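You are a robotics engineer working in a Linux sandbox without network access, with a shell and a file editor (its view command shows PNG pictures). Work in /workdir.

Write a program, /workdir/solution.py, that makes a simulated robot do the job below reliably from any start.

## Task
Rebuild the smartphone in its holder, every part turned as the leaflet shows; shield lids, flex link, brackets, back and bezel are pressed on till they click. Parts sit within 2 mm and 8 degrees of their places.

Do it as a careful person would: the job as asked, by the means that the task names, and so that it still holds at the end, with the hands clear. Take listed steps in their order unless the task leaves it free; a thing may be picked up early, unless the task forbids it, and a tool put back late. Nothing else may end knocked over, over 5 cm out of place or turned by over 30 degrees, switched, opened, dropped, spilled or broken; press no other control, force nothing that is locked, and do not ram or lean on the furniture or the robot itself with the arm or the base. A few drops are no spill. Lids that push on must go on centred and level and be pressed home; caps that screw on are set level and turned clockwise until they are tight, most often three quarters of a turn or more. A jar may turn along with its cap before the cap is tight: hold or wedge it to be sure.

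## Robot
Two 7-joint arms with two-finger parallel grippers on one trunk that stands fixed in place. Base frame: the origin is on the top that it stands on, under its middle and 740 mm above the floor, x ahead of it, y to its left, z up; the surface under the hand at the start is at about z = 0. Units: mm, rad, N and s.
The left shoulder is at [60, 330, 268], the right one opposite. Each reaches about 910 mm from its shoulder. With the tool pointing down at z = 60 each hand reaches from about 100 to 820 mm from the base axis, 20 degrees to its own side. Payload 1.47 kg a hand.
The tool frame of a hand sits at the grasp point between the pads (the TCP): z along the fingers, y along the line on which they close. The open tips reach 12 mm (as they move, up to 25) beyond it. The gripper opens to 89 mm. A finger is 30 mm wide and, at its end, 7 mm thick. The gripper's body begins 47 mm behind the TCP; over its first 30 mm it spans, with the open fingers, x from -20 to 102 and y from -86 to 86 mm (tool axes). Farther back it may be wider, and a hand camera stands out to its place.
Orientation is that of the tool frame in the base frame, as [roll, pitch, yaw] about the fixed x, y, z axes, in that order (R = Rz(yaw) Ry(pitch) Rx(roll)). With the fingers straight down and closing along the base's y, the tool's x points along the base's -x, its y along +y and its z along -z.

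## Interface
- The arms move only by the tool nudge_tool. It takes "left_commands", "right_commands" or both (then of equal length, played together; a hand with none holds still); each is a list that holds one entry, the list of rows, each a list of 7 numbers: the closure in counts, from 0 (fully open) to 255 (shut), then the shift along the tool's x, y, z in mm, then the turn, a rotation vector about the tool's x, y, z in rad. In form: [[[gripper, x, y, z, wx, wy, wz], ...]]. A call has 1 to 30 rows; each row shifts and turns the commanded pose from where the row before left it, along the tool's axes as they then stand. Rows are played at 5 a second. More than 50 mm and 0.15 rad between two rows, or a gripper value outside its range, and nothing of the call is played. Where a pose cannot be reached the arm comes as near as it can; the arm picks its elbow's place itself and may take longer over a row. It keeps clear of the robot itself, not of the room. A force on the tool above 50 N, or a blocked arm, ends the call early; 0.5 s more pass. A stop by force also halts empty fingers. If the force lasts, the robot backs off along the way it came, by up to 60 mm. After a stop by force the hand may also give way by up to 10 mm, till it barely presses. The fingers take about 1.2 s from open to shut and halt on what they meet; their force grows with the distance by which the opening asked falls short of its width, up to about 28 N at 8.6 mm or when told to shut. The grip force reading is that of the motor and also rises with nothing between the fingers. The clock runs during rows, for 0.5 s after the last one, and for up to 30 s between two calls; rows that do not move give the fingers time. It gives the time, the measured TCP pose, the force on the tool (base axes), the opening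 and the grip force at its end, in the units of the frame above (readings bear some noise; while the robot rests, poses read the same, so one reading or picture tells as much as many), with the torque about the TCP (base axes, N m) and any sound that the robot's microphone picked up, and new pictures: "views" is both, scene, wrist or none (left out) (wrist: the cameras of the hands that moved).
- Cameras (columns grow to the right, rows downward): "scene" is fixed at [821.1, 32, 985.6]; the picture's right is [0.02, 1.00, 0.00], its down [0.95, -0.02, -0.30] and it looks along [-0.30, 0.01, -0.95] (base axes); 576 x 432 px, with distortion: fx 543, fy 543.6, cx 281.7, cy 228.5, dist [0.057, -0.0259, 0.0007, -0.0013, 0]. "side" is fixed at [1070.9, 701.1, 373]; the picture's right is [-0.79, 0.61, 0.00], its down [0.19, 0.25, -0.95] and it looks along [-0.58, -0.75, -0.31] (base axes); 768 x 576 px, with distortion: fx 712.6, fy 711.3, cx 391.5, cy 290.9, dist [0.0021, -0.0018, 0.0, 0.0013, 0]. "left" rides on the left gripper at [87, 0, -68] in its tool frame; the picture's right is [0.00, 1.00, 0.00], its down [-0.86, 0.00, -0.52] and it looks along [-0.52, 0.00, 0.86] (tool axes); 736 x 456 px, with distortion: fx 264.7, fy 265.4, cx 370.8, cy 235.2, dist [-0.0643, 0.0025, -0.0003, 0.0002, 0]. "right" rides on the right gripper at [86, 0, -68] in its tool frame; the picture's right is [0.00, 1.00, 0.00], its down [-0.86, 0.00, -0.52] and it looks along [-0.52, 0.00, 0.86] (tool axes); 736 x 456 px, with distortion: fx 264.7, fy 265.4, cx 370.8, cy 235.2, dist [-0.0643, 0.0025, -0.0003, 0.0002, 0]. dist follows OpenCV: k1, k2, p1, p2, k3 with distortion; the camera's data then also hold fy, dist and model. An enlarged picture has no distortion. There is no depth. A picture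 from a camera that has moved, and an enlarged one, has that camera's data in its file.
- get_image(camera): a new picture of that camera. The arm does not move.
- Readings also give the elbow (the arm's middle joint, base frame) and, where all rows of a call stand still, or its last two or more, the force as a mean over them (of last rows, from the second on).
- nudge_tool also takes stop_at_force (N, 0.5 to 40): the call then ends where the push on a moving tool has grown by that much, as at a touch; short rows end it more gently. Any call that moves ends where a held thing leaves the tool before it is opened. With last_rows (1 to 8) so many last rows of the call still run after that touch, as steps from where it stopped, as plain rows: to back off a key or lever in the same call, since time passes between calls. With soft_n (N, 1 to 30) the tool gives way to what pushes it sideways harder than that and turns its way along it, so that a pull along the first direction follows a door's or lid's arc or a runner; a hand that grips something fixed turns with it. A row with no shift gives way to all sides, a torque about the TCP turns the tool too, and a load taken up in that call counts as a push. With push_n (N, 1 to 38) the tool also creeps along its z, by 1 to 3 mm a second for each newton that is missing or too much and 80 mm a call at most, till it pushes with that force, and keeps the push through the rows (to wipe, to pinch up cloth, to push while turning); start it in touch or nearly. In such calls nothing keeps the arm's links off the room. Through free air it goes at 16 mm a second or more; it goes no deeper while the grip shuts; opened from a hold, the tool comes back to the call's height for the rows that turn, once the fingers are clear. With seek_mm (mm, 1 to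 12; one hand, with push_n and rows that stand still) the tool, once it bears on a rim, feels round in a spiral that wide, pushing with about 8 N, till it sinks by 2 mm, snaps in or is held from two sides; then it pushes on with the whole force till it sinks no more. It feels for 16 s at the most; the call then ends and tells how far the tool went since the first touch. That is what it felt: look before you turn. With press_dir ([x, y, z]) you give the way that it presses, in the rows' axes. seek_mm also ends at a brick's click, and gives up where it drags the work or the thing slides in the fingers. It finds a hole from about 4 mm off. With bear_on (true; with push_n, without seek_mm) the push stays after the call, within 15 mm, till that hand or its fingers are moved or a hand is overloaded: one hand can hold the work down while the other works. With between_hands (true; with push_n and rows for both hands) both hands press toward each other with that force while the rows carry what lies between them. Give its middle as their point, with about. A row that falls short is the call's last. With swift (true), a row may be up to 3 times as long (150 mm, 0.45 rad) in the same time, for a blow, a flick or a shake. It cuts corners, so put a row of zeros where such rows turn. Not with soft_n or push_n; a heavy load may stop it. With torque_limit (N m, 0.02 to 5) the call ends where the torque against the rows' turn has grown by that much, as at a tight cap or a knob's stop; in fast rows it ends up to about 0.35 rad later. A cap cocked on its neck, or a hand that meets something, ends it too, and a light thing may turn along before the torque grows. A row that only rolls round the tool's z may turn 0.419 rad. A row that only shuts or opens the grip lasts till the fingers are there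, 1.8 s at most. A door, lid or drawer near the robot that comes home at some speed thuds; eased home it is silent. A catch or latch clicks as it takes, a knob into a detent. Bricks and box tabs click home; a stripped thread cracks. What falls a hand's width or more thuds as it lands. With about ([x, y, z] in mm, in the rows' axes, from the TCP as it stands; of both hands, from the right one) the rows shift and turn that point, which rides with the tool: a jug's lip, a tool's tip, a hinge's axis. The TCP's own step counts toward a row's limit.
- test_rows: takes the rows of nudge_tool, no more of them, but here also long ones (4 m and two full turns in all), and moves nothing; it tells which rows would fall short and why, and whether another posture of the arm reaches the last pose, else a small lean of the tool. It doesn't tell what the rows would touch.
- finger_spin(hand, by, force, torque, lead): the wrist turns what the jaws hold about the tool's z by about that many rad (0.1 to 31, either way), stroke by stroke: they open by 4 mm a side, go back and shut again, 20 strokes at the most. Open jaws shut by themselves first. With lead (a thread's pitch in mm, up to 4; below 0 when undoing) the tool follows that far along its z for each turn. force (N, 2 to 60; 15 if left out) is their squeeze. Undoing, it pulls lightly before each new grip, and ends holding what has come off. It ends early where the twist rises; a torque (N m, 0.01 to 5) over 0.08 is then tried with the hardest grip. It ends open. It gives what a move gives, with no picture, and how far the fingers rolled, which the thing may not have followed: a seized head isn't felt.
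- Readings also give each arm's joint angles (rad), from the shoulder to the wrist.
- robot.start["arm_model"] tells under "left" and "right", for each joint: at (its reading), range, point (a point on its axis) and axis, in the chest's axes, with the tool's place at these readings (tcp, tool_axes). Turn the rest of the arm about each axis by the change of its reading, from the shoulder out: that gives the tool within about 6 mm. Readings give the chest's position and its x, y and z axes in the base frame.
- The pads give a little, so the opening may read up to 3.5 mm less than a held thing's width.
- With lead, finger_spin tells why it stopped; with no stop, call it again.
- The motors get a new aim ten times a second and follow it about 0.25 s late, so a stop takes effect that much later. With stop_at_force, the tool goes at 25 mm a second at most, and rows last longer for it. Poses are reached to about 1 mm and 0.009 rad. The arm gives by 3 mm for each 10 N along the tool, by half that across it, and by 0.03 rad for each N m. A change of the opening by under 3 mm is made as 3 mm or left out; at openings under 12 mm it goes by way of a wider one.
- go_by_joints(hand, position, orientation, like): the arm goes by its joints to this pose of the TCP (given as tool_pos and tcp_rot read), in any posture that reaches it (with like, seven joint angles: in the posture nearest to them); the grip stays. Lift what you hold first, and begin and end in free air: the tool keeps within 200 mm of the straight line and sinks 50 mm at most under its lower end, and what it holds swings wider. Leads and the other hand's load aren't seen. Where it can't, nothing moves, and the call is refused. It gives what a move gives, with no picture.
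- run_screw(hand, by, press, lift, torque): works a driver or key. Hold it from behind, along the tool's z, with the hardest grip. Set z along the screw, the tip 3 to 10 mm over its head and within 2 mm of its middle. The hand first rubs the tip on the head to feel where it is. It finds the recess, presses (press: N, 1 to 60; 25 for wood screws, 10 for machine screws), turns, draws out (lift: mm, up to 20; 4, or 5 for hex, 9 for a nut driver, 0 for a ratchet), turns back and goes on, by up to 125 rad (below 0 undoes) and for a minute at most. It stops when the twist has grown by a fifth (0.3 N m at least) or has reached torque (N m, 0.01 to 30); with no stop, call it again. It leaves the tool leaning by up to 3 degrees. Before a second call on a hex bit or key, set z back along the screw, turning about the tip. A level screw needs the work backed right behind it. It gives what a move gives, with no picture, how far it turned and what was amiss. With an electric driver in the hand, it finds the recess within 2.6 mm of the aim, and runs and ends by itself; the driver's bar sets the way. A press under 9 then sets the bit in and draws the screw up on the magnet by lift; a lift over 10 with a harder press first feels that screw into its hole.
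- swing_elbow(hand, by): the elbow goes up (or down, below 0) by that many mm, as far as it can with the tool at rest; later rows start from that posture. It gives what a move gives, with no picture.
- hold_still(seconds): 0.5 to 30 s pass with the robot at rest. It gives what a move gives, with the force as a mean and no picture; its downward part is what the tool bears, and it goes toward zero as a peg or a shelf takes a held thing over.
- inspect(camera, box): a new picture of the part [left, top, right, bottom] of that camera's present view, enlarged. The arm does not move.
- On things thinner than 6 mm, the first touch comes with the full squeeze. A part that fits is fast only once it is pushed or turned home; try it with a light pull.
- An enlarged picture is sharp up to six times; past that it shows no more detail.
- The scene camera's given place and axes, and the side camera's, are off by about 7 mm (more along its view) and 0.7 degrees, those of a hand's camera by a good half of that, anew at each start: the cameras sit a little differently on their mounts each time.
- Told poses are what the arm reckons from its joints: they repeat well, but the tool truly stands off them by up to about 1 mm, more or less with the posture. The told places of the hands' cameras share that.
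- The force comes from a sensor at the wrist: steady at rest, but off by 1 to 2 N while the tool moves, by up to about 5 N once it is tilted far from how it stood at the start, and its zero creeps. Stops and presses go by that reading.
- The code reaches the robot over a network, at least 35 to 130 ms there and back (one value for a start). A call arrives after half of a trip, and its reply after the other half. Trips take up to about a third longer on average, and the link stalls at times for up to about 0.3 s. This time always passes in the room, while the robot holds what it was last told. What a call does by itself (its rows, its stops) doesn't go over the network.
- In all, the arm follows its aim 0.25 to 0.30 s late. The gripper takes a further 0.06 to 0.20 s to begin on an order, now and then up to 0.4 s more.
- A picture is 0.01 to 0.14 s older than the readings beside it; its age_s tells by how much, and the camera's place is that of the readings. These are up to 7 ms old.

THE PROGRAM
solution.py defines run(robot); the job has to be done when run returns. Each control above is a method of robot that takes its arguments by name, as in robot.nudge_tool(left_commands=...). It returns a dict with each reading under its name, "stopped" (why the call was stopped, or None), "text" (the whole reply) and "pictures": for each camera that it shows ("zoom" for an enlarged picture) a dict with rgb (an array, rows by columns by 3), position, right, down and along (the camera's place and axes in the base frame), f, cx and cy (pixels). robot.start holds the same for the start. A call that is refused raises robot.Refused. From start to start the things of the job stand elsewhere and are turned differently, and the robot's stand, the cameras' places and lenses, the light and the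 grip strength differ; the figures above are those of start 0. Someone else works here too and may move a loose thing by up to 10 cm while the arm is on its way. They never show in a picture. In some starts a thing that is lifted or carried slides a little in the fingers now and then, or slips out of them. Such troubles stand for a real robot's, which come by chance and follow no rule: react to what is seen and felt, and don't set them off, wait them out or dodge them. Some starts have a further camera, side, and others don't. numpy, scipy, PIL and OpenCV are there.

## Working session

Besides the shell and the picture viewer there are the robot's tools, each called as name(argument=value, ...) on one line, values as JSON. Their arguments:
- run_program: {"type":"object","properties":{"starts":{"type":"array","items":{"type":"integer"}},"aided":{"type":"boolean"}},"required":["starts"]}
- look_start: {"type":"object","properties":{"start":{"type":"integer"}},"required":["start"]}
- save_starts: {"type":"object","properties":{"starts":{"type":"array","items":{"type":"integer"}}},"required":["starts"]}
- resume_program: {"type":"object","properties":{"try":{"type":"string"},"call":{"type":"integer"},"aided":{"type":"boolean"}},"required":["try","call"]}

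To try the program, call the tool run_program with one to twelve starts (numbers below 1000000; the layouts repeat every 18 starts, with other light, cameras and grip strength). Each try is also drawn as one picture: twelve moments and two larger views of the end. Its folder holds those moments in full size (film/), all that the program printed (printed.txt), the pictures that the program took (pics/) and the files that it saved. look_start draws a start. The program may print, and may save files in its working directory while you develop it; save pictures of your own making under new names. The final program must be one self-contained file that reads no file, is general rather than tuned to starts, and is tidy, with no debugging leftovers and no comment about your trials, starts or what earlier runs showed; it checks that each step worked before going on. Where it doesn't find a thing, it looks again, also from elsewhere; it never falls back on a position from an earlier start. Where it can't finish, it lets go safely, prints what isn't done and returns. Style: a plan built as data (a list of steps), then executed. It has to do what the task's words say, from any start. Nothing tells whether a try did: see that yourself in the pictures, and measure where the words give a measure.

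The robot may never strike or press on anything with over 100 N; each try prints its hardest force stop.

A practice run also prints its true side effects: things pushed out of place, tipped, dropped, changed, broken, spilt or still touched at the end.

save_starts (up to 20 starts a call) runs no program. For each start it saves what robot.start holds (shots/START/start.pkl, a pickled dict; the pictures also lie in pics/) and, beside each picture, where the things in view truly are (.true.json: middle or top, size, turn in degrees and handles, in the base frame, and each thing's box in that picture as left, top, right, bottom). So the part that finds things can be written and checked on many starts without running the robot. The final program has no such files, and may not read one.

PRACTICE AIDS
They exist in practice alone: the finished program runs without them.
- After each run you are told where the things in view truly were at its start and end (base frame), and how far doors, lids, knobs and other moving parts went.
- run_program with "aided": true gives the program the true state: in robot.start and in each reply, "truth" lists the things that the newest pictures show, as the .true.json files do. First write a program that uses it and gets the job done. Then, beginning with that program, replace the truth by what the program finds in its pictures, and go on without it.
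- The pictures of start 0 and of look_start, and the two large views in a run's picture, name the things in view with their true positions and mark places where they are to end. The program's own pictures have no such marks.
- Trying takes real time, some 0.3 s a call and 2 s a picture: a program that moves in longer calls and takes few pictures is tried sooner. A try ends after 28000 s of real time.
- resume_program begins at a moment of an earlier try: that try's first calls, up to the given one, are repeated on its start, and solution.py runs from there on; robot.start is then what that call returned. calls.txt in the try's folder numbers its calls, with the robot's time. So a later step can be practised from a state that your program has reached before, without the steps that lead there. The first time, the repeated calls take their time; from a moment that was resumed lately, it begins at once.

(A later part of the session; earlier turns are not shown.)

```bash
cd /workdir && cat src/i_job.py
```

```text
# ---------------------------------------------------------------- fitting a part

ATTEMPTS = 24
HARDEST_PRESS = 40.0
GIVE, SIDE_GIVE, SAG = 0.3, 0.15, 0.025      # mm for each N: the arm along and across the tool, and the holder
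TIPPING, LANE = (1.25, 1.42, 1.6), 28.0


class Fitter:
    """Brings one part from wherever it lies into its seat."""

    def __init__(self, bench, stock, part):
        self.bench, self.stock, self.part = bench, stock, part
        self.held, self.failed, self.depth = None, [], part.depth
        self.moves = self.shoves = self.doubts = self.pushes = self.presses = self.upsets = 0

    @property
    def arm(self):
        return self.bench.arm

    @property
    def stuck(self):
        """Whether the part has to come off the holder, so that what lies under it can be checked."""
        return self.upsets >= 3

    def run(self):
        """Tells whether the part is home; if not, it lies clear of the holder."""
        bench, stock, part = self.bench, self.stock, self.part
        trouble, wary = "it would not lie flat", 0
        for arm in bench.arms:
            arm.heard = False
        for _ in range(ATTEMPTS):
            try:
                if wary:
                    self.let_go()
                log('==', part.name, snap(self))  # DEV
                found = stock.seek(part, wary)
                if not found:
                    trouble = "it was not found"
                    break
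                if self.stuck and not bench.on_holder(found[0].middle):
                    return False
                if self.advance(*found):
                    self.upsets += 1
                    self.settle()
                    stock.forget(part)
                    bench.seated.append(part)
                    return True
                wary = 0
            except Setback as setback:
                trouble, wary = setback, wary + 1
                log('SETBACK', setback)  # DEV
        raise Setback(trouble)

    def advance(self, sighting, views):
        """Do what brings the part a step further; tells whether it should now be at its seat."""
        part, pose = self.part, self.on_frame(sighting, views)
        offset = part.offset(pose)
        if offset < 1.0 + 0.3 * part.clicks and self.doubts < 2:
            self.doubts += 1
            return True
        if offset < 8 and self.pushes < 4 and (self.failed or not (part.tall or self.stuck)):
            self.push_home(pose)
            return True
        if offset >= 8 and part.clicks and self.bench.on_holder(sighting.middle, -10):
            self.upsets += 3
        choice = self.choose(sighting, views[0])
        if not isinstance(choice, Grasp):
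            self.shove(sighting, *choice)
            return False
        self.take(sighting, choice)
        if not choice.seat:
            self.set_aside(choice.tips)
            return False
        self.put_in(choice)
        return True

    def on_frame(self, sighting, views):
        """The part's pose in the frame's axes; if it lies on the frame, it is measured against that anew."""
        bench, shape = self.bench, self.part.shape
        if bench.on_holder(sighting.middle, -20):
            views = [bench.tied(view, shape.blocks(sighting.pose)) for view in views]
            if all(views):
                pose, _ = fit(views, shape, bench.frame.inv @ sighting.pose, (1, 1, 1, 0.1, 0.1, 0.1), blocks=bench.built())
                sighting.pose = bench.frame @ pose
                log('  on frame', fmt(Pose(self.part.seat).inv @ pose), round(_, 2))  # DEV
        return bench.frame.inv @ sighting.pose

    def let_go(self):
        """After a setback: set down what the hand still holds, and get clear."""
        arm = self.arm
        if arm.holding:
            self.set_aside()
        else:
            arm.grip(min(FULL_WIDTH, arm.width + 4))
            arm.go(raised(arm.aim))

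    def choose(self, sighting, view):
        """Pick the arm, and a grasp for the seat if the part lies well, else one for a bare place or a shove."""
        bench, part, pose = self.bench, self.part, sighting.pose
        around = Surroundings(sighting, view, bench, self.stock.blocks(part), self.failed)
        grasps = rough_grasps(part, self.depth, pose, bench.frame.yaw)
        options = [bench.easiest((around.rate(g, pose), [pose @ g.tool], g) for g in grasps)]
        if options[0][0] > 4.5:
            options.append(bench.easiest((cost + 2.5 + self.shoves, stroke, stroke) for cost, *stroke in around.shoves(pose)))
        if pose.tilt < 0.07 and not self.stuck:
            grasps = [*seat_grasps(part, self.depth, bench.built(), bench.tippy)]
            detour = min(g.cost for g in grasps) + 1.0 + 2 * self.moves + 3 * part.large
            options.append(bench.easiest(
                (around.rate(g, pose) - detour, [pose @ g.tool, bench.frame @ g.seat @ g.tool], g) for g in grasps))
        cost, arm, choice = min(options, key=lambda option: option[0])
        if cost > HOPELESS + 4 * len(self.failed) * isinstance(choice, Grasp):
            log(' hopeless', [round(float(o[0]), 2) for o in options])  # DEV
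            raise Setback("the fingers cannot get at it")
        log(' choose', arm.side, 'costs', [round(float(o[0]), 2) for o in options], *((round(choice.cost, 2), 'w', choice.width, 'tool', fmt(choice.tool), 'seat', bool(choice.seat), 'lift', round(choice.lift, 2), round(choice.floor, 2), 'tips', choice.tips) if isinstance(choice, Grasp) else ('SHOVE', fmt(choice[0]), choice[1].p)))  # DEV
        keep('clutter', view, part=part.name, P=pose, G=pose @ choice.tool if isinstance(choice, Grasp) else choice[0], w=getattr(choice, 'width', 0), chart=np.packbits(around.clutter > 0), n=around.clutter.shape)  # DEV
        bench.use(arm)
        return choice

    def note_failure(self, soles, why):
        self.failed.append(soles)
        raise Setback(why)

    def shove(self, sighting, start, end):
        """Push the part away from what keeps the fingers off it."""
        arm, way = self.arm, end.p - start.p
        self.shoves += 1
        arm.set_opening(0)
        arm.travel(start.moved(22 * Z), start)
        wanted = start.p[2] - tip_length(0)
        if arm.feel(arm.tip_height - wanted, stride=1):
            if arm.tip_height > wanted + 1.5:
                self.note_failure(arm.pose(finger_soles(0)), "the fingers met something")
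            arm.rise(1)
        low = arm.aim
        arm.go(low.moved(way), stride=2, stop_at_force=4)
        log('  shoved', arm.pose.p - low.p, round(arm.tip_height - wanted, 2), arm.reply['stopped'])  # DEV
        self.stock.expect(self.part, sighting.pose.moved(arm.aim.p - low.p - 2.5 * unit(way)))
        back = arm.aim.moved(-3 * unit(way))
        arm.go(back, raised(back))

    def refit(self, pose, within, margin=12):
        """Look at the part, which should be at the pose's height and within that far of it."""
        shape, view = self.part.shape, self.arm.look_at(self.part.shape, pose, margin)
        blocks = self.bench.built(self.bench.frame) if self.bench.on_holder(pose.p) else []
        starts = pose, search_near(view, shape, pose, within, max(0.4, shape.radius / 60))[1]
        seen, score = max((fit([view], shape, start, (1, 1, 0.02, 0.003, 0.003, 0.05), blocks=blocks) for start in starts),
                          key=lambda item: item[1])
        keep('refit', view, part=self.part.name, P=seen)  # DEV
        log('  refit', seen.p - pose.p, round(score, 2))  # DEV
        if score * colour_score([view], shape, seen, blocks) ** 0.7 < 0.35:
            raise Setback("it is no longer there")
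        return seen

    def reach_round(self, pose, grasp):
        """Bring the open fingers down beside the part, gauging their height by touch; gives the part's pose."""
        arm, bench, shape = self.arm, self.bench, self.part.shape
        arm.set_opening(min(FULL_WIDTH, grasp.width + grasp.gap))
        tool = pose @ grasp.tool
        arm.travel(tool.moved(max(20, shape.bounds(pose).corners()[:, 2].max() - lowest(tool) + 15) * Z), tool)
        pose = self.refit(pose, 5)
        tool = pose @ grasp.tool
        bottom, top = np.sort(shape.bounds(pose).corners()[:, 2])[[0, -1]]
        arm.go(tool.moved((top + 8 - lowest(tool)) * Z))
        if bottom > bench.mat + 18 or (pose.tilt > 0.07 and (self.part.large or bench.on_holder(pose.p, 5))):
            arm.feel(arm.tip_height - tool.p[2] + tip_length(arm.width), stride=1)
        else:
            stand = STAND_HEIGHT * (abs(bottom - STAND_HEIGHT - bench.mat) < 2)
            touched = arm.feel(arm.tip_height - bottom + stand + 2)
            error = min((arm.tip_height + height - bottom for height in (0, stand)), key=abs)
            if touched and -3 < error < (1.3 if grasp.seat else 0):
                pose = pose.moved(error * Z)
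            log('  touch', touched, round(error, 2), arm.read('force'))  # DEV
        wanted = (pose @ grasp.tool).p[2] - tip_length(arm.width)
        if arm.tip_height > max(wanted + grasp.spare + min(0.6, 0.15 * len(self.failed)), bottom + 1):
            log('  above wanted', round(arm.tip_height - wanted, 2))  # DEV
            self.note_failure(grasp.soles(arm.pose), "the fingers met something")
        for step in range(3):
            if abs(wanted - arm.tip_height) < 0.5 or (not step and arm.tip_height > wanted):
                break
            arm.rise(np.round(wanted - arm.tip_height))
        log('  depth error', round(wanted - arm.tip_height, 2))  # DEV
        return pose

    def take(self, sighting, grasp):
        """Pick the part up, and note its pose in the tool's axes."""
        arm, part = self.arm, self.part
        self.stock.doubted.append(sighting.middle)
        pose = self.reach_round(sighting.pose, grasp)
        if grasp.seat:
            pose = self.refit(pose, 1.5)
        self.held, soles = arm.pose.inv @ pose, grasp.soles(arm.pose)
        arm.grip(grasp.width - SQUEEZE)
        log('  shut', arm.width, arm.read('grip_force'), arm.read('force'))  # DEV
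        if self.bench.on_holder(pose.p) and arm.width > grasp.width + grasp.gap - PICK_GAP + 1.5:
            arm.grip(grasp.width + grasp.gap)
            self.note_failure(soles, "the fingers caught something else")
        if not (arm.holding and arm.rise(10) and arm.holding):
            self.failed += [soles] * (self.depth > part.depth)
            self.depth = min(self.depth + 0.5, part.depth + 1)
            raise Setback("the fingers lost it")
        self.stock.take(Sighting(part, pose, sighting.score))
        self.failed, self.doubts, self.pushes = [], 0, 0
        if grasp.seat:
            if abs(arm.width - grasp.width) > 0.7:
                raise Setback("it sits askew in the fingers")
            grip = Pose((grasp.body.x, grasp.body.y, 0))
            squared = turn(-wrap(self.held.yaw, np.pi / 2) * Z) @ self.held.R
            self.held = Pose((self.held @ grip).p * (1, 0, 1), squared) @ grip.inv
            self.sight_held(arm.look_at(part.shape, arm.pose @ self.held), first=True)

    def sight_held(self, view, first=False):
        """Measure the held part's pose, or check it. To the camera, a sag looks much like a slide along the fingers."""
        shape, pose, reaches = self.part.shape, view.tool @ self.held, (14, 7, 3, 2, 1.5)
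        seen, score = fit([view], shape, pose, (1, 1, 1 if self.part is BACK else 0.05, 0.02, 0.02, 0.02), reaches)
        changed = score < 0.3 or np.linalg.norm(seen.p - pose.p) > (1.0 if first else 0.6)
        log('  held', view.tool.R.T @ (seen.p - pose.p), np.degrees(rotvec_of(seen.R @ pose.R.T)), round(score, 2), self.arm.width)  # DEV
        if changed:
            sagged = (fit([view], shape, pose.moved(-sag * Z), (0.15, 0.15, 1, 0.03, 0.03, 0.02), reaches) for sag in (1, 2, 3))
            seen, score = max((*sagged, (seen, score - 0.05)), key=lambda item: item[1])
            log('  SLID', view.tool.R.T @ (seen.p - pose.p), np.degrees(rotvec_of(seen.R @ pose.R.T)), round(score, 2))  # DEV
        keep('held', view, part=self.part.name, P=seen)  # DEV
        if score < 0.3 or apart(seen.p, pose.p) > 2.5 or seen.tilt > pose.tilt + 0.1:
            raise Setback("it slid in the fingers")
        if first or changed:
            self.held = view.tool.inv @ seen

    def carry(self, goal, low):
        """Travel with the part; if it falls on the way, it is expected near the hand."""
        arm = self.arm
        try:
            arm.travel(goal, low)
        finally:
            if not arm.holding:
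                self.stock.expect_near(self.part, (arm.pose @ self.held).p)
        if not arm.holding:
            raise Setback("it slipped out of the fingers")

    def stance(self, yaw, pitch, place):
        """The tool pose in which the held part, or else the hand, touches down at a place."""
        shape, tool = self.part.shape, upright(0, 0, 0, yaw, -pitch)
        bottom = min(lowest(tool), shape.bounds(tool @ self.held).corners()[:, 2].min())
        return tool.moved((*(place - (tool @ self.held)(shape.middle))[:2], place[2] - bottom))

    def on_edge(self, tool):
        """Whether the held part would not fall face up by itself."""
        return (tool @ self.held).R[2, 2] < 0.5

    def resting_poses(self, tips):
        """The tool poses in which the held part may be set down, roughly the best first, each after its cost."""
        arm, stand, held = self.arm, self.stock.stands.get(self.part), upright(0, 0, 0, 0) @ self.held
        if stand and held.tilt < 0.3 and abs(wrap(held.yaw, np.pi / 2)) < 0.05:
            for yaw in stand.yaw - held.yaw + np.pi * np.arange(2):
                yield -1, self.stance(yaw, 0, stand.p)
        for pitch in TIPPING if tips else (0,):
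            trial = self.stance(0, pitch, 0 * Z)
            lane = LANE * (tips and self.on_edge(trial))
            if pitch <= min(TIPPING) or (lane and lowest(trial) > 1):
                places = self.stock.bare_places(self.part, arm.pose.p, lane)
                for cost, place in places[:30] + places[30::10]:
                    for wrist in (0, 0.5, -0.5, 1, -1, 1.5, -1.5):
                        tool = self.stance(arm.outward(place) + wrist, pitch, np.array([*place[:2], self.bench.mat]))
                        yield cost + 4 * (max(TIPPING) - pitch), tool.moved(lane * unit(tool.R[:, 2] * (1, 1, 0)))

    def set_aside(self, tips=False):
        """Set the held part down on its stand or on a bare place of the mat, with the hand tipped over if need be.

        A part that is left on its edge is let go on the move, so that it tumbles onto its underside.
        """
        arm, bench, part = self.arm, self.bench, self.part
        things = bench.built(bench.frame) + self.stock.blocks(part)
        things += [Block(Pose(place), np.full(3, 8)) for place, _ in self.stock.spots]
        best = np.inf, None
        for cost, tool in self.resting_poses(tips):
            if cost < best[0]:
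                sweep = -3.5 * LANE * unit(tool.R[:, 2] * (1, 1, 0)) * (tips and self.on_edge(tool))
                hand = np.vstack([tool(HAND[:, :3]) + t * sweep for t in (0, 0.5, 1)])
                cost += max(0, 6 - min(np.min(thing.distance(hand) - np.tile(HAND[:, 3], 3)) for thing in things))
                if cost < best[0]:
                    cost += max(arm.strain(tool), arm.strain(tool.moved(sweep)) if sweep.any() else 0)
                    best = min(best, (cost, (tool, sweep)), key=lambda item: item[0])
        if not best[1]:
            raise Setback("there is no bare place for it")
        tool, sweep = best[1]
        log(' aside', round(best[0], 2), fmt(tool), sweep)  # DEV
        self.moves += 1
        self.carry(tool.moved(8 * Z), tool)
        touched = arm.feel(16)
        log('  down', touched, arm.pose.p - tool.p, arm.read('force'), arm.read('joint angles'))  # DEV
        pose, opening = arm.pose @ self.held, min(FULL_WIDTH, arm.width + 6)
        if sweep.any():
            arm.rise(2)
            arm.play([arm.aim.moved(t * sweep / 4) for t in range(1, 5)], openings=(arm.opening, arm.opening, opening + 4))
            log('  swept', arm.reply['stopped'])  # DEV
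        arm.grip(opening)
        if tips:
            self.stock.expect_near(part, pose(part.shape.middle) + sweep / 2)
        else:
            self.stock.expect(part, pose)
        arm.go(raised(arm.aim))

    def sight_goal(self, grasp, check=False):
        """The seat's exact pose in a new picture, or None where the holder has gone."""
        arm, bench, part, base = self.arm, self.bench, self.part, self.part.base
        view = arm.look_at(part.shape, arm.pose @ self.held, 30)
        if check:
            self.sight_held(view)
        blocks = part.shape.blocks(arm.pose @ self.held)
        frame = bench.sight_frame(view, blocks)
        if frame and base:
            seen, score = fit([view], base.shape, frame @ Pose(base.seat), (0.3, 0.3, 0.02, 0.001, 0.001, 0.01),
                              (3, 2, 1.5), blocks + bench.built(frame, base))
            log('     base', fmt((frame @ Pose(base.seat)).inv @ seen), round(score, 2))  # DEV
            frame = seen @ Pose(base.seat).inv if score > 0.5 else frame
        if frame and check: keep('seat', view, part=part.name, P=arm.pose @ self.held, F=frame)  # DEV
        return frame and frame @ grasp.seat

    def over_seat(self, grasp, hover):
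        """Carry the part over its seat; gives the seat's exact pose."""
        arm, bench = self.arm, self.bench
        for _ in range(2):
            tool = bench.frame @ grasp.seat @ self.held.inv
            self.carry(tool.moved((hover + 5) * Z), tool)
            seat = self.sight_goal(grasp, check=True)
            if seat:
                return seat
            bench.use(bench.other)
            try:
                bench.find_holder()
            finally:
                bench.use(arm)
        raise Setback("the holder keeps moving")

    def steer(self, grasp, seat, hover, tolerance):
        """Bring the held part exactly over its seat, by sight for the last bit; gives the seat's pose."""
        arm, part = self.arm, self.part
        for step in range(12):
            goal = seat.moved(hover * Z)
            if part.misfit(arm.pose @ self.held, goal) < 0.6 and abs((arm.pose @ self.held).p[2] - goal.p[2]) < 1:
                seat = self.sight_goal(grasp) or seat
                log('     resight', goal.inv(seat.moved(hover * Z).p))  # DEV
                goal = seat.moved(hover * Z)
            misfit = part.misfit(arm.pose @ self.held, goal)
            shift, rotvec = best_step(arm.pose, self.held, goal, part)
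            log('     steer', round(misfit, 2), shift, np.round(rotvec / ANGLE_STEP), arm.read('joint angles') if misfit > 1 else '')  # DEV
            if not arm.holding or not shift[2] and (misfit < tolerance + 0.015 * step or not np.any([shift, rotvec])):
                break
            arm.play([arm.aim.moved(shift, rotvec)], still=2, stop_at_force=4)
        return seat

    def put_in(self, grasp):
        """Lower the part into its seat as far as the fingers allow, and let it go."""
        arm, part = self.arm, self.part
        clear = max(part.rim, grasp.lift)
        hover = grasp.floor if grasp.floor > clear else clear + 1.5
        seat = self.over_seat(grasp, hover)
        self.stock.expect(part, seat)
        for attempt in range(5):
            tolerance = 0.15 + 0.04 * attempt
            seat = self.steer(grasp, seat, hover, tolerance)
            free, pose = arm.read("force")[2], arm.pose @ self.held
            log('  steered', fmt(seat.inv @ pose))  # DEV
            if part.misfit(pose, seat) > 0.6 and arm.holding:
                continue
            for _ in range(int(np.clip(hover - grasp.floor + 0.5, 0, 7))):
                arm.rise(-1)
                pose = arm.pose @ self.held
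                if arm.read("force")[2] - free > 1.5 or not arm.holding:
                    break
            log('     down', (seat.inv @ pose).p, round(part.misfit(pose, seat), 2), round(arm.read("force")[2] - free, 1))  # DEV
            if (seat.inv @ pose).p[2] < part.rim - 0.9 or not arm.holding:
                break
            seat = self.sight_goal(grasp) or seat
            log('     seen', (seat.inv @ pose).p, round(part.misfit(pose, seat), 2))  # DEV
            if part.misfit(pose, seat) < tolerance + 0.15 or attempt == 4:
                break
            arm.rise(2)
        arm.grip(grasp.width + RELEASE_GAP)
        arm.rise(25)

    def check(self):
        """See that the part is at its seat; gives how far off it is."""
        offset = self.bench.sight_seat(self.bench.examine(self.part), self.part)
        if offset > 2.6:
            raise Setback("it is not at its seat")
        return offset

    def push_home(self, pose):
        """Push a part that lies on the rim of its seat from the side, till it drops in."""
        arm, bench, part = self.arm, self.bench, self.part
        self.pushes += 1
        self.stock.expect(part, bench.frame @ Pose(part.seat))
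        strokes = sorted(strokes_on(part, pose, bench.built()), key=lambda stroke: -stroke[0])[:12]
        merit, start, end = max(strokes, key=lambda stroke: stroke[0] - 0.3 * arm.strain(bench.frame @ stroke[1]))
        arm.set_opening(0)
        arm.travel((bench.frame @ start).moved(12 * Z), bench.frame @ start)
        frame = bench.sight_frame(arm.look_at(FRAME, bench.frame), part.shape.blocks(bench.frame @ pose))
        if not frame:
            raise Setback("the holder has moved")
        start, end = frame @ start, frame @ end
        drop = np.floor(arm.tip_height - start.p[2] + tip_length(0))
        log('  push', fmt(Pose(part.seat).inv @ pose), round(merit, 2), fmt(frame.inv @ start), round(arm.tip_height - drop - frame.p[2], 2))  # DEV
        if arm.feel(drop, stride=1):
            raise Setback("the fingers met something")
        low, ahead, free = arm.aim, unit(end.p - start.p), arm.read("force")
        for _ in range(20):
            if (arm.pose.p - end.p) @ ahead > 0.2 * self.pushes or np.linalg.norm(arm.read("force") - free) > 6:
                break
            arm.go(arm.aim.moved(ahead), still=2)
            log('  pushed', round((arm.pose.p - end.p) @ ahead, 2), arm.read('force') - free, arm.reply['stopped'])  # DEV
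        arm.go(low, low.moved(28 * Z), still=0)

    def press(self, spot):
        """Press with the shut fingers, ever harder if the part is to click; gives its height over its seat.

        The arm bends sideways under the load, so each step also gives way to the sideways force.
        """
        arm, part, frame = self.arm, self.part, self.bench.frame
        top = np.add(part.seat, (*spot, part.top))
        options = sorted(presses_on(top, self.bench.built()), key=lambda option: -option[1])[:8]
        tool = frame @ max(options, key=lambda option: option[1] - 0.3 * arm.strain(frame @ option[0]))[0]
        arm.set_opening(0)
        arm.travel(tool.moved(7 * Z), tool)
        free = arm.read("force")
        arm.feel(10, stride=1)
        start, highest = arm.aim, 1.95 + 0.2 * self.presses if part.clicks else 2.8
        self.presses += 1
        for steps_left in range(14 if part.clicks else 1, -1, -1):
            force = arm.read("force") - free
            height = frame.inv((*arm.pose.p[:2], arm.tip_height))[2] - top[2] + SAG * force[2]
            step = min(2.0, GIVE * ((HARDEST_PRESS if part.clicks else 7) - force[2]))
            if start is arm.aim: log('     touch', round(height, 2), force)  # DEV
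            if arm.heard or height > highest + 0.6 * (arm.aim is not start) or step < 0.5 or not steps_left:
                break
            arm.play([arm.aim.moved((*(1.5 * SIDE_GIVE * force[:2]), -step))], still=2)
        log('     press', round(height, 2), force, arm.heard, arm.reply['stopped'] or '')  # DEV
        arm.go(start, start.moved(25 * Z), still=0)
        return height

    def settle(self):
        """Make sure that the part is home: by its click if it has one, else by sight."""
        offset = self.check()
        if self.part.clicks:
            heights = [self.press(spot) for spot in self.part.spots if not self.arm.heard]
            home = self.arm.heard or (self.doubts and max(heights) < 0.35)
        else:
            if 1.0 < offset < 1.9:
                self.press((0, 0))
                offset = self.check()
            home = offset < 1.0 + 0.3 * self.doubts
        if not home:
            raise Setback("it did not go home")
```

```bash
cd /workdir && cat src/j_plan.py src/h_stock.py
```

```text
# ---------------------------------------------------------------- the plan

def make_plan(bench, stock):
    """The job as a list of steps: what each achieves, how often it is tried, and its action with the arguments."""
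    def fit_part(part):
        for _ in range(3):
            if Fitter(bench, stock, part).run():
                return
            review()
        raise Setback("it does not go into its seat")

    def review():
        displaced = bench.displaced()
        for part in displaced:
            bench.seated.remove(part)
            stock.expect(part, bench.frame @ Pose(part.seat))
        for part in displaced:
            fit_part(part)

    plan = [("find the leaflet", 1, bench.find_leaflet), ("find the holder", 2, bench.find_holder)]
    for arm in bench.arms:
        plan += [(f"gauge the {arm.side} camera", 3, bench.calibrate, arm.side),
                 (f"gauge the {arm.side} finger tips", 3, bench.gauge_tips)]
        plan += [("survey the table", 2, stock.survey, y) for y in STATIONS if y * arm.sign > 0]
    for panel in LEAFLET:
        plan += [(f"fit the {part.name}", 1, fit_part, part) for part in panel]
        if BACK not in panel and BEZEL not in panel:
            plan.append(("check the parts in the frame", 1, review))
    return plan


def carry_out(step):
    """Gives what went wrong at the last try, or None when the step is done."""
    _, tries, action, *arguments = step
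    trouble = None
    for _ in range(tries):
        try:
            return action(*arguments)
        except Setback as setback:
            trouble = setback
            log('STEP SETBACK', setback)  # DEV
    return trouble


def withdraw(bench):
    """Set down whatever a hand holds, and park both."""
    for arm in sorted(bench.arms, key=lambda each: each is not bench.arm):
        if arm.holding:
            arm.feel(arm.tip_height + 2)
            arm.grip(arm.width + 6)
        try:
            bench.park(arm)
        except Setback:
            arm.rise(100)


def run(robot):
    bench = Bench(robot)
    plan = make_plan(bench, Stock(bench))
    for number, step in enumerate(plan):
        trouble = carry_out(step)
        if trouble:
            print(f"Could not {step[0]}: {trouble}.")
            print("Not done:", "; ".join(dict.fromkeys(later[0] for later in plan[number:])))
            break
    else:
        print("The phone is rebuilt.")
    withdraw(bench)


# ---------------------------------------------------------------- the loose parts

LIKELY, SURE, MARKED = 0.3, 0.5, 0.4
PATCH = 85


def odd_leans(part):
    """The angles, other than flat, at which a part may come to lie."""
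    slight = (0.2, 0.55, np.pi - 0.2) if part.large else (0.3, 0.65)
    return (*slight, np.pi) if min(part.shape.size[:2]) > 25 else (*slight, np.pi / 2, np.pi)


class Stock:
    """Finds the loose parts: a survey from high above gives leads, and a close look settles each of them."""

    def __init__(self, bench):
        self.bench = bench
        self.leads, self.spots, self.bare = [], [], []
        self.stands, self.whereabouts, self.fixtures, self.doubted = {}, {}, [], []
        self.strict, self.elusive, self.wary = True, None, 0

    @property
    def wanted(self):
        return [part for part in PARTS if part not in self.bench.seated]

    def blocks(self, without):
        return [b for part, lead in sort_out(self.leads).items() if part is not without and lead.score > SURE
                for b in part.shape.blocks(lead.pose)]

    def forget(self, part):
        self.leads = [lead for lead in self.leads if lead.part is not part]

    def expect_near(self, part, place):
        """The part has left the place where it lay and is now somewhere round this one."""
        self.forget(part)
        self.whereabouts[part] = place

    def expect(self, part, pose):
        self.expect_near(part, pose.p)
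        self.leads.append(Sighting(part, pose, 0.9))

    def clear(self, sighting):
        """Forget what was seen where the sighting is."""
        self.leads = [lead for lead in self.leads if not lead.rivals(sighting)]
        self.spots = [(place, view) for place, view in self.spots if not sighting.covers(place)]

    def take(self, sighting):
        """The part has been picked up; its stand, if it had one, stays behind."""
        part, pose = sighting.part, sighting.pose
        self.clear(sighting)
        self.doubted, self.elusive = [], None
        self.fixtures = [place for place in self.fixtures if not sighting.covers(place)]
        if abs(pose.p[2] - STAND_HEIGHT - self.bench.mat) < 2 and pose.tilt < 0.07 and not self.bench.on_holder(pose.p):
            self.stands.setdefault(part, pose)
        self.expect(part, pose)

    def doubt(self, sighting):
        """What speaks against a sighting: that it has led to nothing, or that an empty stand may look like that."""
        place, plain = sighting.middle, sighting.pose.tilt > 1 and sighting.part in self.whereabouts
        stand = plain and (any(apart(place, fixture) < 8 for fixture in self.fixtures)
                           or any(Sighting(part, pose, 1).covers(place) for part, pose in self.stands.items()))
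        failures = sum(apart(place, other) < 6 for other in self.doubted)
        return 0.25 * stand + 0.05 * min(3, failures) if self.strict else 0.015 * failures

    def survey(self, y):
        """Note the large parts, the small things and the bare places in the strip of table across y."""
        bench = self.bench
        arm = bench.use(bench.arms[int(y < 0)])
        view = bench.overview(y, STRIP + 30)
        middle, half = np.array([(NEAR + FAR) / 2, y, bench.mat]), np.array([(FAR - NEAR) / 2, STRIP + 5])
        self.leads = [lead for lead in self.leads if abs(lead.middle[1] - y) > STRIP - 10]
        self.spots, self.bare = ([item for item in items if abs(item[0][1] - y) > STRIP] for items in (self.spots, self.bare))
        for part in self.wanted:
            if part.large:
                self.leads += recognise([view], part, middle + (STAND_HEIGHT + part.shape.middle[2]) * Z, half - (20, 0))
        plan = Plan(view, middle + 4 * Z, half + 25, 1.0)
        self.bare += [(place, room) for place, room in plan.bare(12) if abs(place[1] - y) <= STRIP]
        large = [lead for lead in sort_out(self.leads).values() if lead.part.large and lead.score > 0.65]
        places = [place for place in plan.spots() if np.all(np.abs(place - middle)[:2] < half)
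                  and not bench.on_holder(place) and not any(lead.covers(place, -1) for lead in large)
                  and (arm.leaflet.pose.inv(place)[2] > 0 or arm.leaflet.distance(place) > 100)]
        places.sort(key=lambda place: place[1])
        self.fixtures += [] if self.whereabouts else places
        keep('over', view, y=y, spots=np.array(places), bare=self.bare)  # DEV
        while places:
            group = places[:1]
            for place in sorted(places[1:], key=lambda other: apart(other, group[0])):
                if np.all(np.ptp([*group, place], axis=0)[:2] < (135, 70)):
                    group.append(place)
            places = [place for place in places if not any(place is member for member in group)]
            zoom = arm.look(group, 22)
            keep('zoom', zoom, y=y, spots=np.array(group))  # DEV
            self.spots += [(place, zoom) for place in group]
            self.leads += [lead for place in group for part in self.wanted if not part.large
                           for lead in self.guess(part, place, zoom, (0,))]
        self.leads = [lead for lead in self.leads if lead.score > LIKELY]
        log('survey', y, len(self.spots), [(l.part.name[:9], l.middle[:2].round(), round(l.score, 2)) for l in sort_out(self.leads).values() if abs(l.middle[1] - y) < 115])  # DEV

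    def guess(self, part, place, view, leans):
        """Leads for a part at a spot, on the mat or, if it is of the kind that comes on one, on a stand."""
        height = self.bench.mat + STAND_HEIGHT * (part.clicks or part.turns == 1) + part.shape.middle[2]
        return recognise([view], part, np.array([*place[:2], height]), max(12, part.shape.radius), leans)

    def comb(self, part, place, spin=0.0):
        """Search the patch round a place, on the mat and on the holder, for a part that lies any way up."""
        bench = self.bench
        arm = bench.arm_for(place[1])
        arm.set_opening(FULL_WIDTH)
        place = np.array([*place[:2], bench.mat])
        arm.face(place, arm.outward(place) + spin + np.array([0, -0.8, 0.8, -1.6, 1.6]), 230 + part.shape.radius, 0.15)
        view = arm.look([place], PATCH + part.shape.radius)
        heights = (0, 12, FRAME_HEIGHT + 2) if bench.on_holder(place, PATCH) else (0,)
        leads = [lead for height in heights for leans in ((0,), odd_leans(part))
                 for lead in recognise([view], part, place + (height + part.shape.middle[2]) * Z, PATCH, leans, tries=4)
                 if lead.score > LIKELY and not bench.has_seated(lead)
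                 and bench.on_holder(lead.middle, 10 if height else -10) == bool(height)]
        self.leads += [Sighting(part, lead.pose, lead.score - apart(lead.middle, place) / 1000) for lead in leads]
        keep('comb', view, part=part.name, place=place)  # DEV
        log('comb', place, [(l.middle.round(), round(np.degrees(l.pose.tilt)), round(l.score, 2), self.doubt(l)) for l in sorted(leads, key=lambda l: -l.score)[:5]])  # DEV

    def searches(self, part, last):
        """Ever wider searches for a part that was last seen at a place."""
        lines = [line for stations in (STATIONS, OTHER_STATIONS) for line in sorted(stations, key=lambda y: abs(y - last[1]))]
        patches = [(x, y) for x in np.linspace(NEAR + 70, FAR - 70, 3) for y in np.arange(-560, 561, 160)]
        return [*(partial(self.comb, part, last, spin) for spin in (0, 1.5) if part in self.whereabouts),
                partial(self.survey, np.clip(last[1], -550, 550)), partial(self.comb, part, self.bench.frame.p),
                *(partial(self.survey, line) for line in lines[:6]),
                *(partial(self.comb, part, patch) for patch in sorted(patches, key=partial(apart, last))[:6]),
                *(partial(self.survey, line) for line in lines[6:]),
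                *(partial(self.comb, part, patch, 1.5) for patch in sorted(patches, key=partial(apart, last)))]

    def seek(self, part, wary):
        """The part's sighting from near by and the views behind it, or None; wary counts the setbacks in a row."""
        lead = max((lead for lead in self.leads if lead.part is part), key=lambda lead: lead.score, default=None)
        trusted = lead and lead.score > 0.65
        last = lead.middle if trusted else self.whereabouts.get(part, lead.middle if lead else self.bench.frame.p)
        self.wary, self.strict, tried = wary, part is not self.elusive, []
        found = self.follow(part, SURE, 1 if trusted else 3)
        if not (found or trusted or part in self.whereabouts):
            found = self.follow_odd(part, tried)
        searches = self.searches(part, last)
        for strict, search in [(True, search) for search in searches[:8 * self.strict]] + [(False, s) for s in searches]:
            if found:
                break
            self.strict, self.elusive = strict, None if strict else part
            with suppress(Setback):
                search()
            found = self.follow(part, SURE) or self.follow_odd(part, tried)
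        return found

    def follow_odd(self, part, tried):
        """Try the spots that nothing else explains for the part lying askew."""
        known = [lead for lead in sort_out(self.leads).values() if lead.score > 0.65]
        for place, view in self.spots:
            old = part in self.whereabouts and any(apart(place, fixture) < 3 for fixture in self.fixtures)
            if not (old or any(place is other for other in tried) or any(lead.covers(place, -1) for lead in known)):
                tried.append(place)
                self.leads += self.guess(part, place, view, odd_leans(part))
        return self.follow(part, LIKELY)

    def follow(self, part, least, count=3):
        """Look closely at the part's best leads."""
        def promise(lead):
            rival = max((other.score for other in self.leads if other.part is not part and other.rivals(lead)), default=0)
            return lead.score - self.doubt(lead) - max(0, rival - lead.score) * (1 if self.strict else 0.4)

        for _ in range(count):
            lead = max((lead for lead in self.leads if lead.part is part), key=promise, default=None)
            if not lead or promise(lead) < least:
                return None
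            with suppress(Setback):
                found = self.close_up(lead)
                if found:
                    return found

    def weigh(self, sightings, views, blocks):
        """The best sighting of each part; one lies face up if its marks show, and none lies below the mat."""
        marked = [s for s in sightings if s.pose.tilt < 1 and s.part.shape.marks]
        blank = [s for s in marked if marks_shown(views, s.part.shape, s.pose, blocks) < MARKED]
        face_up = {s.part for s in marked if s not in blank and s.score > SURE}
        weighed = []
        for s in sightings:
            sunk = self.bench.mat - 1.5 - s.pose(s.part.solid)[:, 2].min()
            if s not in blank and (s.pose.tilt < 2.4 or s.part not in face_up):
                weighed.append(Sighting(s.part, s.pose, s.score - 0.08 * (s.pose.tilt > 0.03) - 0.04 * max(0, sunk)))
        return sort_out(weighed)

    def close_up(self, lead):
        """Settle what lies at a lead; gives the sighting and the views if it is the lead's part."""
        bench, part, place = self.bench, lead.part, lead.middle
        rivals = {part} | {other.part for other in self.leads if other.rivals(lead) and other.score > 0.4}
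        self.leads = [other for other in self.leads if other.part is not part or not other.rivals(lead)]
        arm = bench.arm_for(place[1])
        arm.set_opening(min(FULL_WIDTH, 30 + part.shape.radius))
        blocks = bench.built(bench.frame) if bench.on_holder(place, 30) else []
        yaws = arm.outward(place) + np.roll([0, 0.8, -0.8, 1.6, -1.6, 2.4, -2.4], -(self.wary % 5))
        views, found = [], {}
        for slant, leans in ((0, None), (0.55, None if self.wary else (0,)), (0.55, (0, *odd_leans(part)))):
            arm.face(place, yaws, 140 + 40 * slant + part.shape.radius, slant)
            views.append(arm.look([place], part.shape.radius + 25))
            keep('close', views[-1], part=part.name, P=lead.pose)  # DEV
            if leans:
                found = self.weigh([sighting for each in rivals for lean in leans
                                    for sighting in recognise(views, each, place, 14, (lean,), blocks)
                                    if not bench.has_seated(sighting)], views, blocks)
                log('  close', part.name, place, [(s.part.name[:9], s.middle, round(np.degrees(s.pose.tilt)), round(s.score, 2), self.doubt(s)) for s in found.values()])  # DEV
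                if part in found and found[part].score > 0.72:
                    break
            now = arm.outward(place) + wrap(heading(arm.aim) - arm.outward(place))
            yaws = now + (np.array([1.2, -1.2, 0.7, -0.7]) if slant else np.array([0, 0.8, -0.8, 1.6, -1.6]))
        found = {s.part: s for s in found.values() if s.score - self.doubt(s) > SURE - 0.07 * (not self.strict)}
        for sighting in found.values():
            self.clear(sighting)
        self.leads += [Sighting(s.part, s.pose, s.score + 0.3) for s in found.values()]
        return (found[part], views) if part in found else None

    def bare_places(self, part, near, lane):
        """Places where the part can be set down with a lane of that length round it, the best first."""
        others = self.blocks(part) + FRAME.blocks(self.bench.frame)
        need = part.shape.radius + 28 + lane
        rated = [(max(0, need - min(room, *(b.distance(place) for b in others))) / 4 + apart(place, near) / 150, place)
                 for place, room in self.bare]
        return sorted(rated, key=lambda item: item[0])
```

```bash
cd /workdir && cat x_base.py x_cfg.py x_drop.py; cat ep.sh l.sh lg.sh
```

```text
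import pickle,time,sys,re
np.set_printoptions(precision=2,suppress=True,linewidth=200)
def fmt(p): return f'{p.p} {np.degrees(rotvec_of(p.R)).round(1)}'
LOG=[]
OUT=[]
def say(*a,**k):
    if not OUT: OUT.append(open('log.txt','w'))
    print(*a,**k,file=OUT[0],flush=True)
BACKS=[]
def log(*a):
    if 'SETBACK' in str(a[0]) or a[0]=='DROP': BACKS.append((SNAPS[-1]['part'][:8] if SNAPS else '')+':'+str(a[1])[-22:])
    say(*[re.sub(r'array\(|np.float64\(','(',str(x)) for x in a])
def keep(tag,v,**k):
    LOG.append(dict(tag=tag,rgb=cv2.imencode('.jpg',np.clip(v.rgb,0,255).astype(np.uint8),[1,92])[1],pose=(v.pose.p,v.pose.R),f=v.f,centre=v.centre,tool=(v.tool.p,v.tool.R),blocks=[(b.pose.p,b.pose.R,b.half) for b in v.blocks],**{n:(x.p,x.R) if isinstance(x,Pose) else x for n,x in k.items()}))
    if tag not in('zoom',): say(f'[{len(LOG)-1}]',end='')
SEEN=set()
def odd(r):
    for l in r['text'].split('\n'):
        if not re.match(r'(t:|left_|right_|chest|truth|(left|right) joints allow)',l) and 'changed by as much as was asked' not in l:
            k=re.sub(r'[-\d.]+','#',l)
            if k not in SEEN or re.search('heard|leant|left the tool|stopped|short',l): SEEN.add(k); say('      TEXT',r.get('t'),l[:300])
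SNAPS=[]
def pp(p): return (p.p.tolist(),p.R.tolist())
def snap(f):
    b,s=f.bench,f.stock; t=max(a.reply.get('t',0) for a in b.arms)
    SNAPS.append(dict(t=t,part=f.part.name,arm=b.arm.side,arms=[(pp(a.camera),float(a.zoom),float(a.tip_error),pp(b.frames[a])) for a in b.arms],leaf=(pp(b.arm.leaflet.pose),b.arm.leaflet.half.tolist()),
      seated=[p.name for p in b.seated],leads=[(l.part.name,pp(l.pose),float(l.score)) for l in s.leads],stands={p.name:pp(q) for p,q in s.stands.items()},bare=[(p.tolist(),float(r)) for p,r in s.bare]))
    return t
real_run=run
def run(robot):
    t0=time.time(); c0=time.process_time()
    try: real_run(robot)
    finally: [pickle.dump(LOG[i:i+400],open(f'log{i//400}.pkl','wb')) for i in range(0,len(LOG),400)]; pickle.dump(SNAPS,open('snaps.pkl','wb')); print('real',round(time.time()-t0),'cpu',round(time.process_time()-c0),len(BACKS),'setbacks',*BACKS[:6],sep=' | ')
TRUTH=[]; T0=[time.time()]; CAP=[7000]
class Spy:
    def __init__(s,r): s.r=r
    def __getattr__(s,n): return getattr(s.r,n)
    def inspect(s,**k):
        if time.time()-T0[0]>CAP[0]: raise RuntimeError('practice time cap')
        r=s.r.inspect(**k); TRUTH[:]=r.get('truth') or []
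        if isinstance(r.get('truth'),dict): TRUTH[:]=r['truth'].get('things',[])
        return r
_keep=keep; LASTT={}
def keep(tag,v,**k):
    _keep(tag,v,**k)
    if tag in('comb','close','after') and 'part' in k:
        t=next((t for t in TRUTH if k['part'] in t['name']),None)
        if t: LOG[-1]['truth']=t
        s=t and f"{t['centre']} tilt {t['tilt']} yaw {t['yaw']}"
        if TRUTH and tag!='after' and LASTT.get(k['part'])!=s: LASTT[k['part']]=s; say(' truth',s)
_run0=run
def run(robot): T0[0]=time.time(); _run0(Spy(robot))
RATE,SEED,TILT=0.45,2,0.35

# practice only: let go of parts on the way, to exercise the recovery
RNG=None; DROPS={}
_carry=Fitter.carry
def carry(self,goal,low):
    global RNG
    arm=self.arm
    if RNG is None: RNG=np.random.default_rng(int(abs(arm.robot.start['left_tool_pos'][0]*1000+arm.robot.start['right_tool_pos'][1]*77+arm.camera.p[0]*1e4))+SEED)
    if self.bench.on_holder(goal.p) and not DROPS.get(self.part) and RNG.random()<RATE:
        DROPS[self.part]=1
        a,b=raised(arm.aim),raised(goal); t=RNG.uniform(.25,1.0); d=unit(b.p-a.p)
        mid=a.moved(t*(b.p-a.p)-40*d,t*rotvec_of(b.R@a.R.T))
        if RNG.random()<TILT:
            for p in RNG.permutation([-1.1,-.9,-.7]):
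                m2=raised(mid@Pose(R=turn(-p*Y))); m2=m2.moved(max(0,40-self.part.shape.bounds(m2@self.held).corners()[:,2].min())*Z)
                if arm.strain(m2)<3: mid=m2; break
        if arm.strain(mid)<5:
            _carry(self,mid,mid); o=arm.opening
            arm.play([mid.moved(k*15*d) for k in (1,2,3)],still=2,openings=(o,min(FULL_WIDTH,arm.width+5)))
            pose=arm.pose@self.held
            self.stock.expect_near(self.part,pose.p)
            log('DROP',self.part.name,round(t,2),self.bench.frame.inv(pose.p))
            raise Setback('dropped for practice')
    _carry(self,goal,low)
Fitter.carry=carry

ATTEMPTS=10
_carry_out=carry_out
def carry_out(step):
    t=_carry_out(step)
    if t and step[0].startswith('fit') and 'main board' not in step[0]:
        log('GAVE UP',step[0],t); print('gave up',step[0],t); return None
    return t
_searches=Stock.searches
Stock.searches=lambda s,p,l:_searches(s,p,l)[:10]
# ep.sh RUN: one line per part that needed more than one attempt
python - "$@" <<'PY'
import sys,re,glob
for pat in sys.argv[1:]:
  for r in sorted(glob.glob('runs/'+pat)):
    L=open(r+'/log.txt').read().split('\n'); eps=[]
    for n,l in enumerate(L):
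        m=re.match(r'(?:\[\d+\])*== (.*) ([\d.]+)$',l)
        if m:
            if not eps or eps[-1][0]!=m[1]: eps.append([m[1],n+1,[]])
            eps[-1][2].append('|')
        elif eps:
            e=eps[-1][2]
            if 'SETBACK' in l and 'practice' not in l: e.append({'ers met something':'MET','no longer there':'GONE','fingers lost it':'LOST','not at its seat':'NOTSEAT','did not go home':'NOTHOME','out of the fingers':'SLIP','slid in the fingers':'SLID!','cannot get at it':'HOPELESS'}.get(next((k for k in('ers met something','no longer there','fingers lost it','not at its seat','did not go home','out of the fingers','slid in the fingers','cannot get at it') if k in l),''),l.split('SETBACK')[1][:40]))
            elif 'GAVE UP' in l: e.append('GAVEUP')
            elif 'DROP' in l: e.append('drop')
            elif 'SHOVE' in l: e.append('shove')
            elif 'tips True' in l: e.append('tip')
            elif 'seat False' in l: e.append('rough')
            elif '  push ' in l: e.append('push')
            elif 'SLID' in l: e.append('sag')
            elif 'swept' in l: e.append('swept')
            elif 'passed its limit' in l: e.append('F50')
            elif 'leant' in l: e.append('LEANT')
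    print(r[5:],len(eps),'parts')
    for nm,n,e in eps:
        if len(e)>1: print('   ',nm,f'@{n}',' '.join(e[1:])[:170])
PY
# l.sh RUN FROM N
tail -n +$2 runs/$1/log.txt | sed -E 's/   frame \[[^]]*\] [-0-9.]+ [0-9.]+$//; s/ +/ /g; s/stopped \((left|right) hand\): the held thing left the tool.*/LEFT-TOOL/' | grep -v '^\s*\(\[[0-9]*\]\)*\s*$' | grep -v "${X:-zzzz}" | head -$3 | cut -c1-${W:-200}
# lg.sh RUN PATTERN N [skip]: filtered log from the first line matching PATTERN
grep -v "steer " runs/$1/log.txt | sed -E 's/   frame \[[^]]*\] [-0-9.]+ [0-9.]+$//' | grep -v '^\s*\(\[[0-9]*\]\)*\s*$' | awk "/$2/{f=1} f" | sed -E 's/stopped \((left|right) hand\): the held thing left the tool.*/LEFT-TOOL/; s/ +/ /g' | tail -n +${4:-1} | head -$3 | cut -c1-${W:-190}
```

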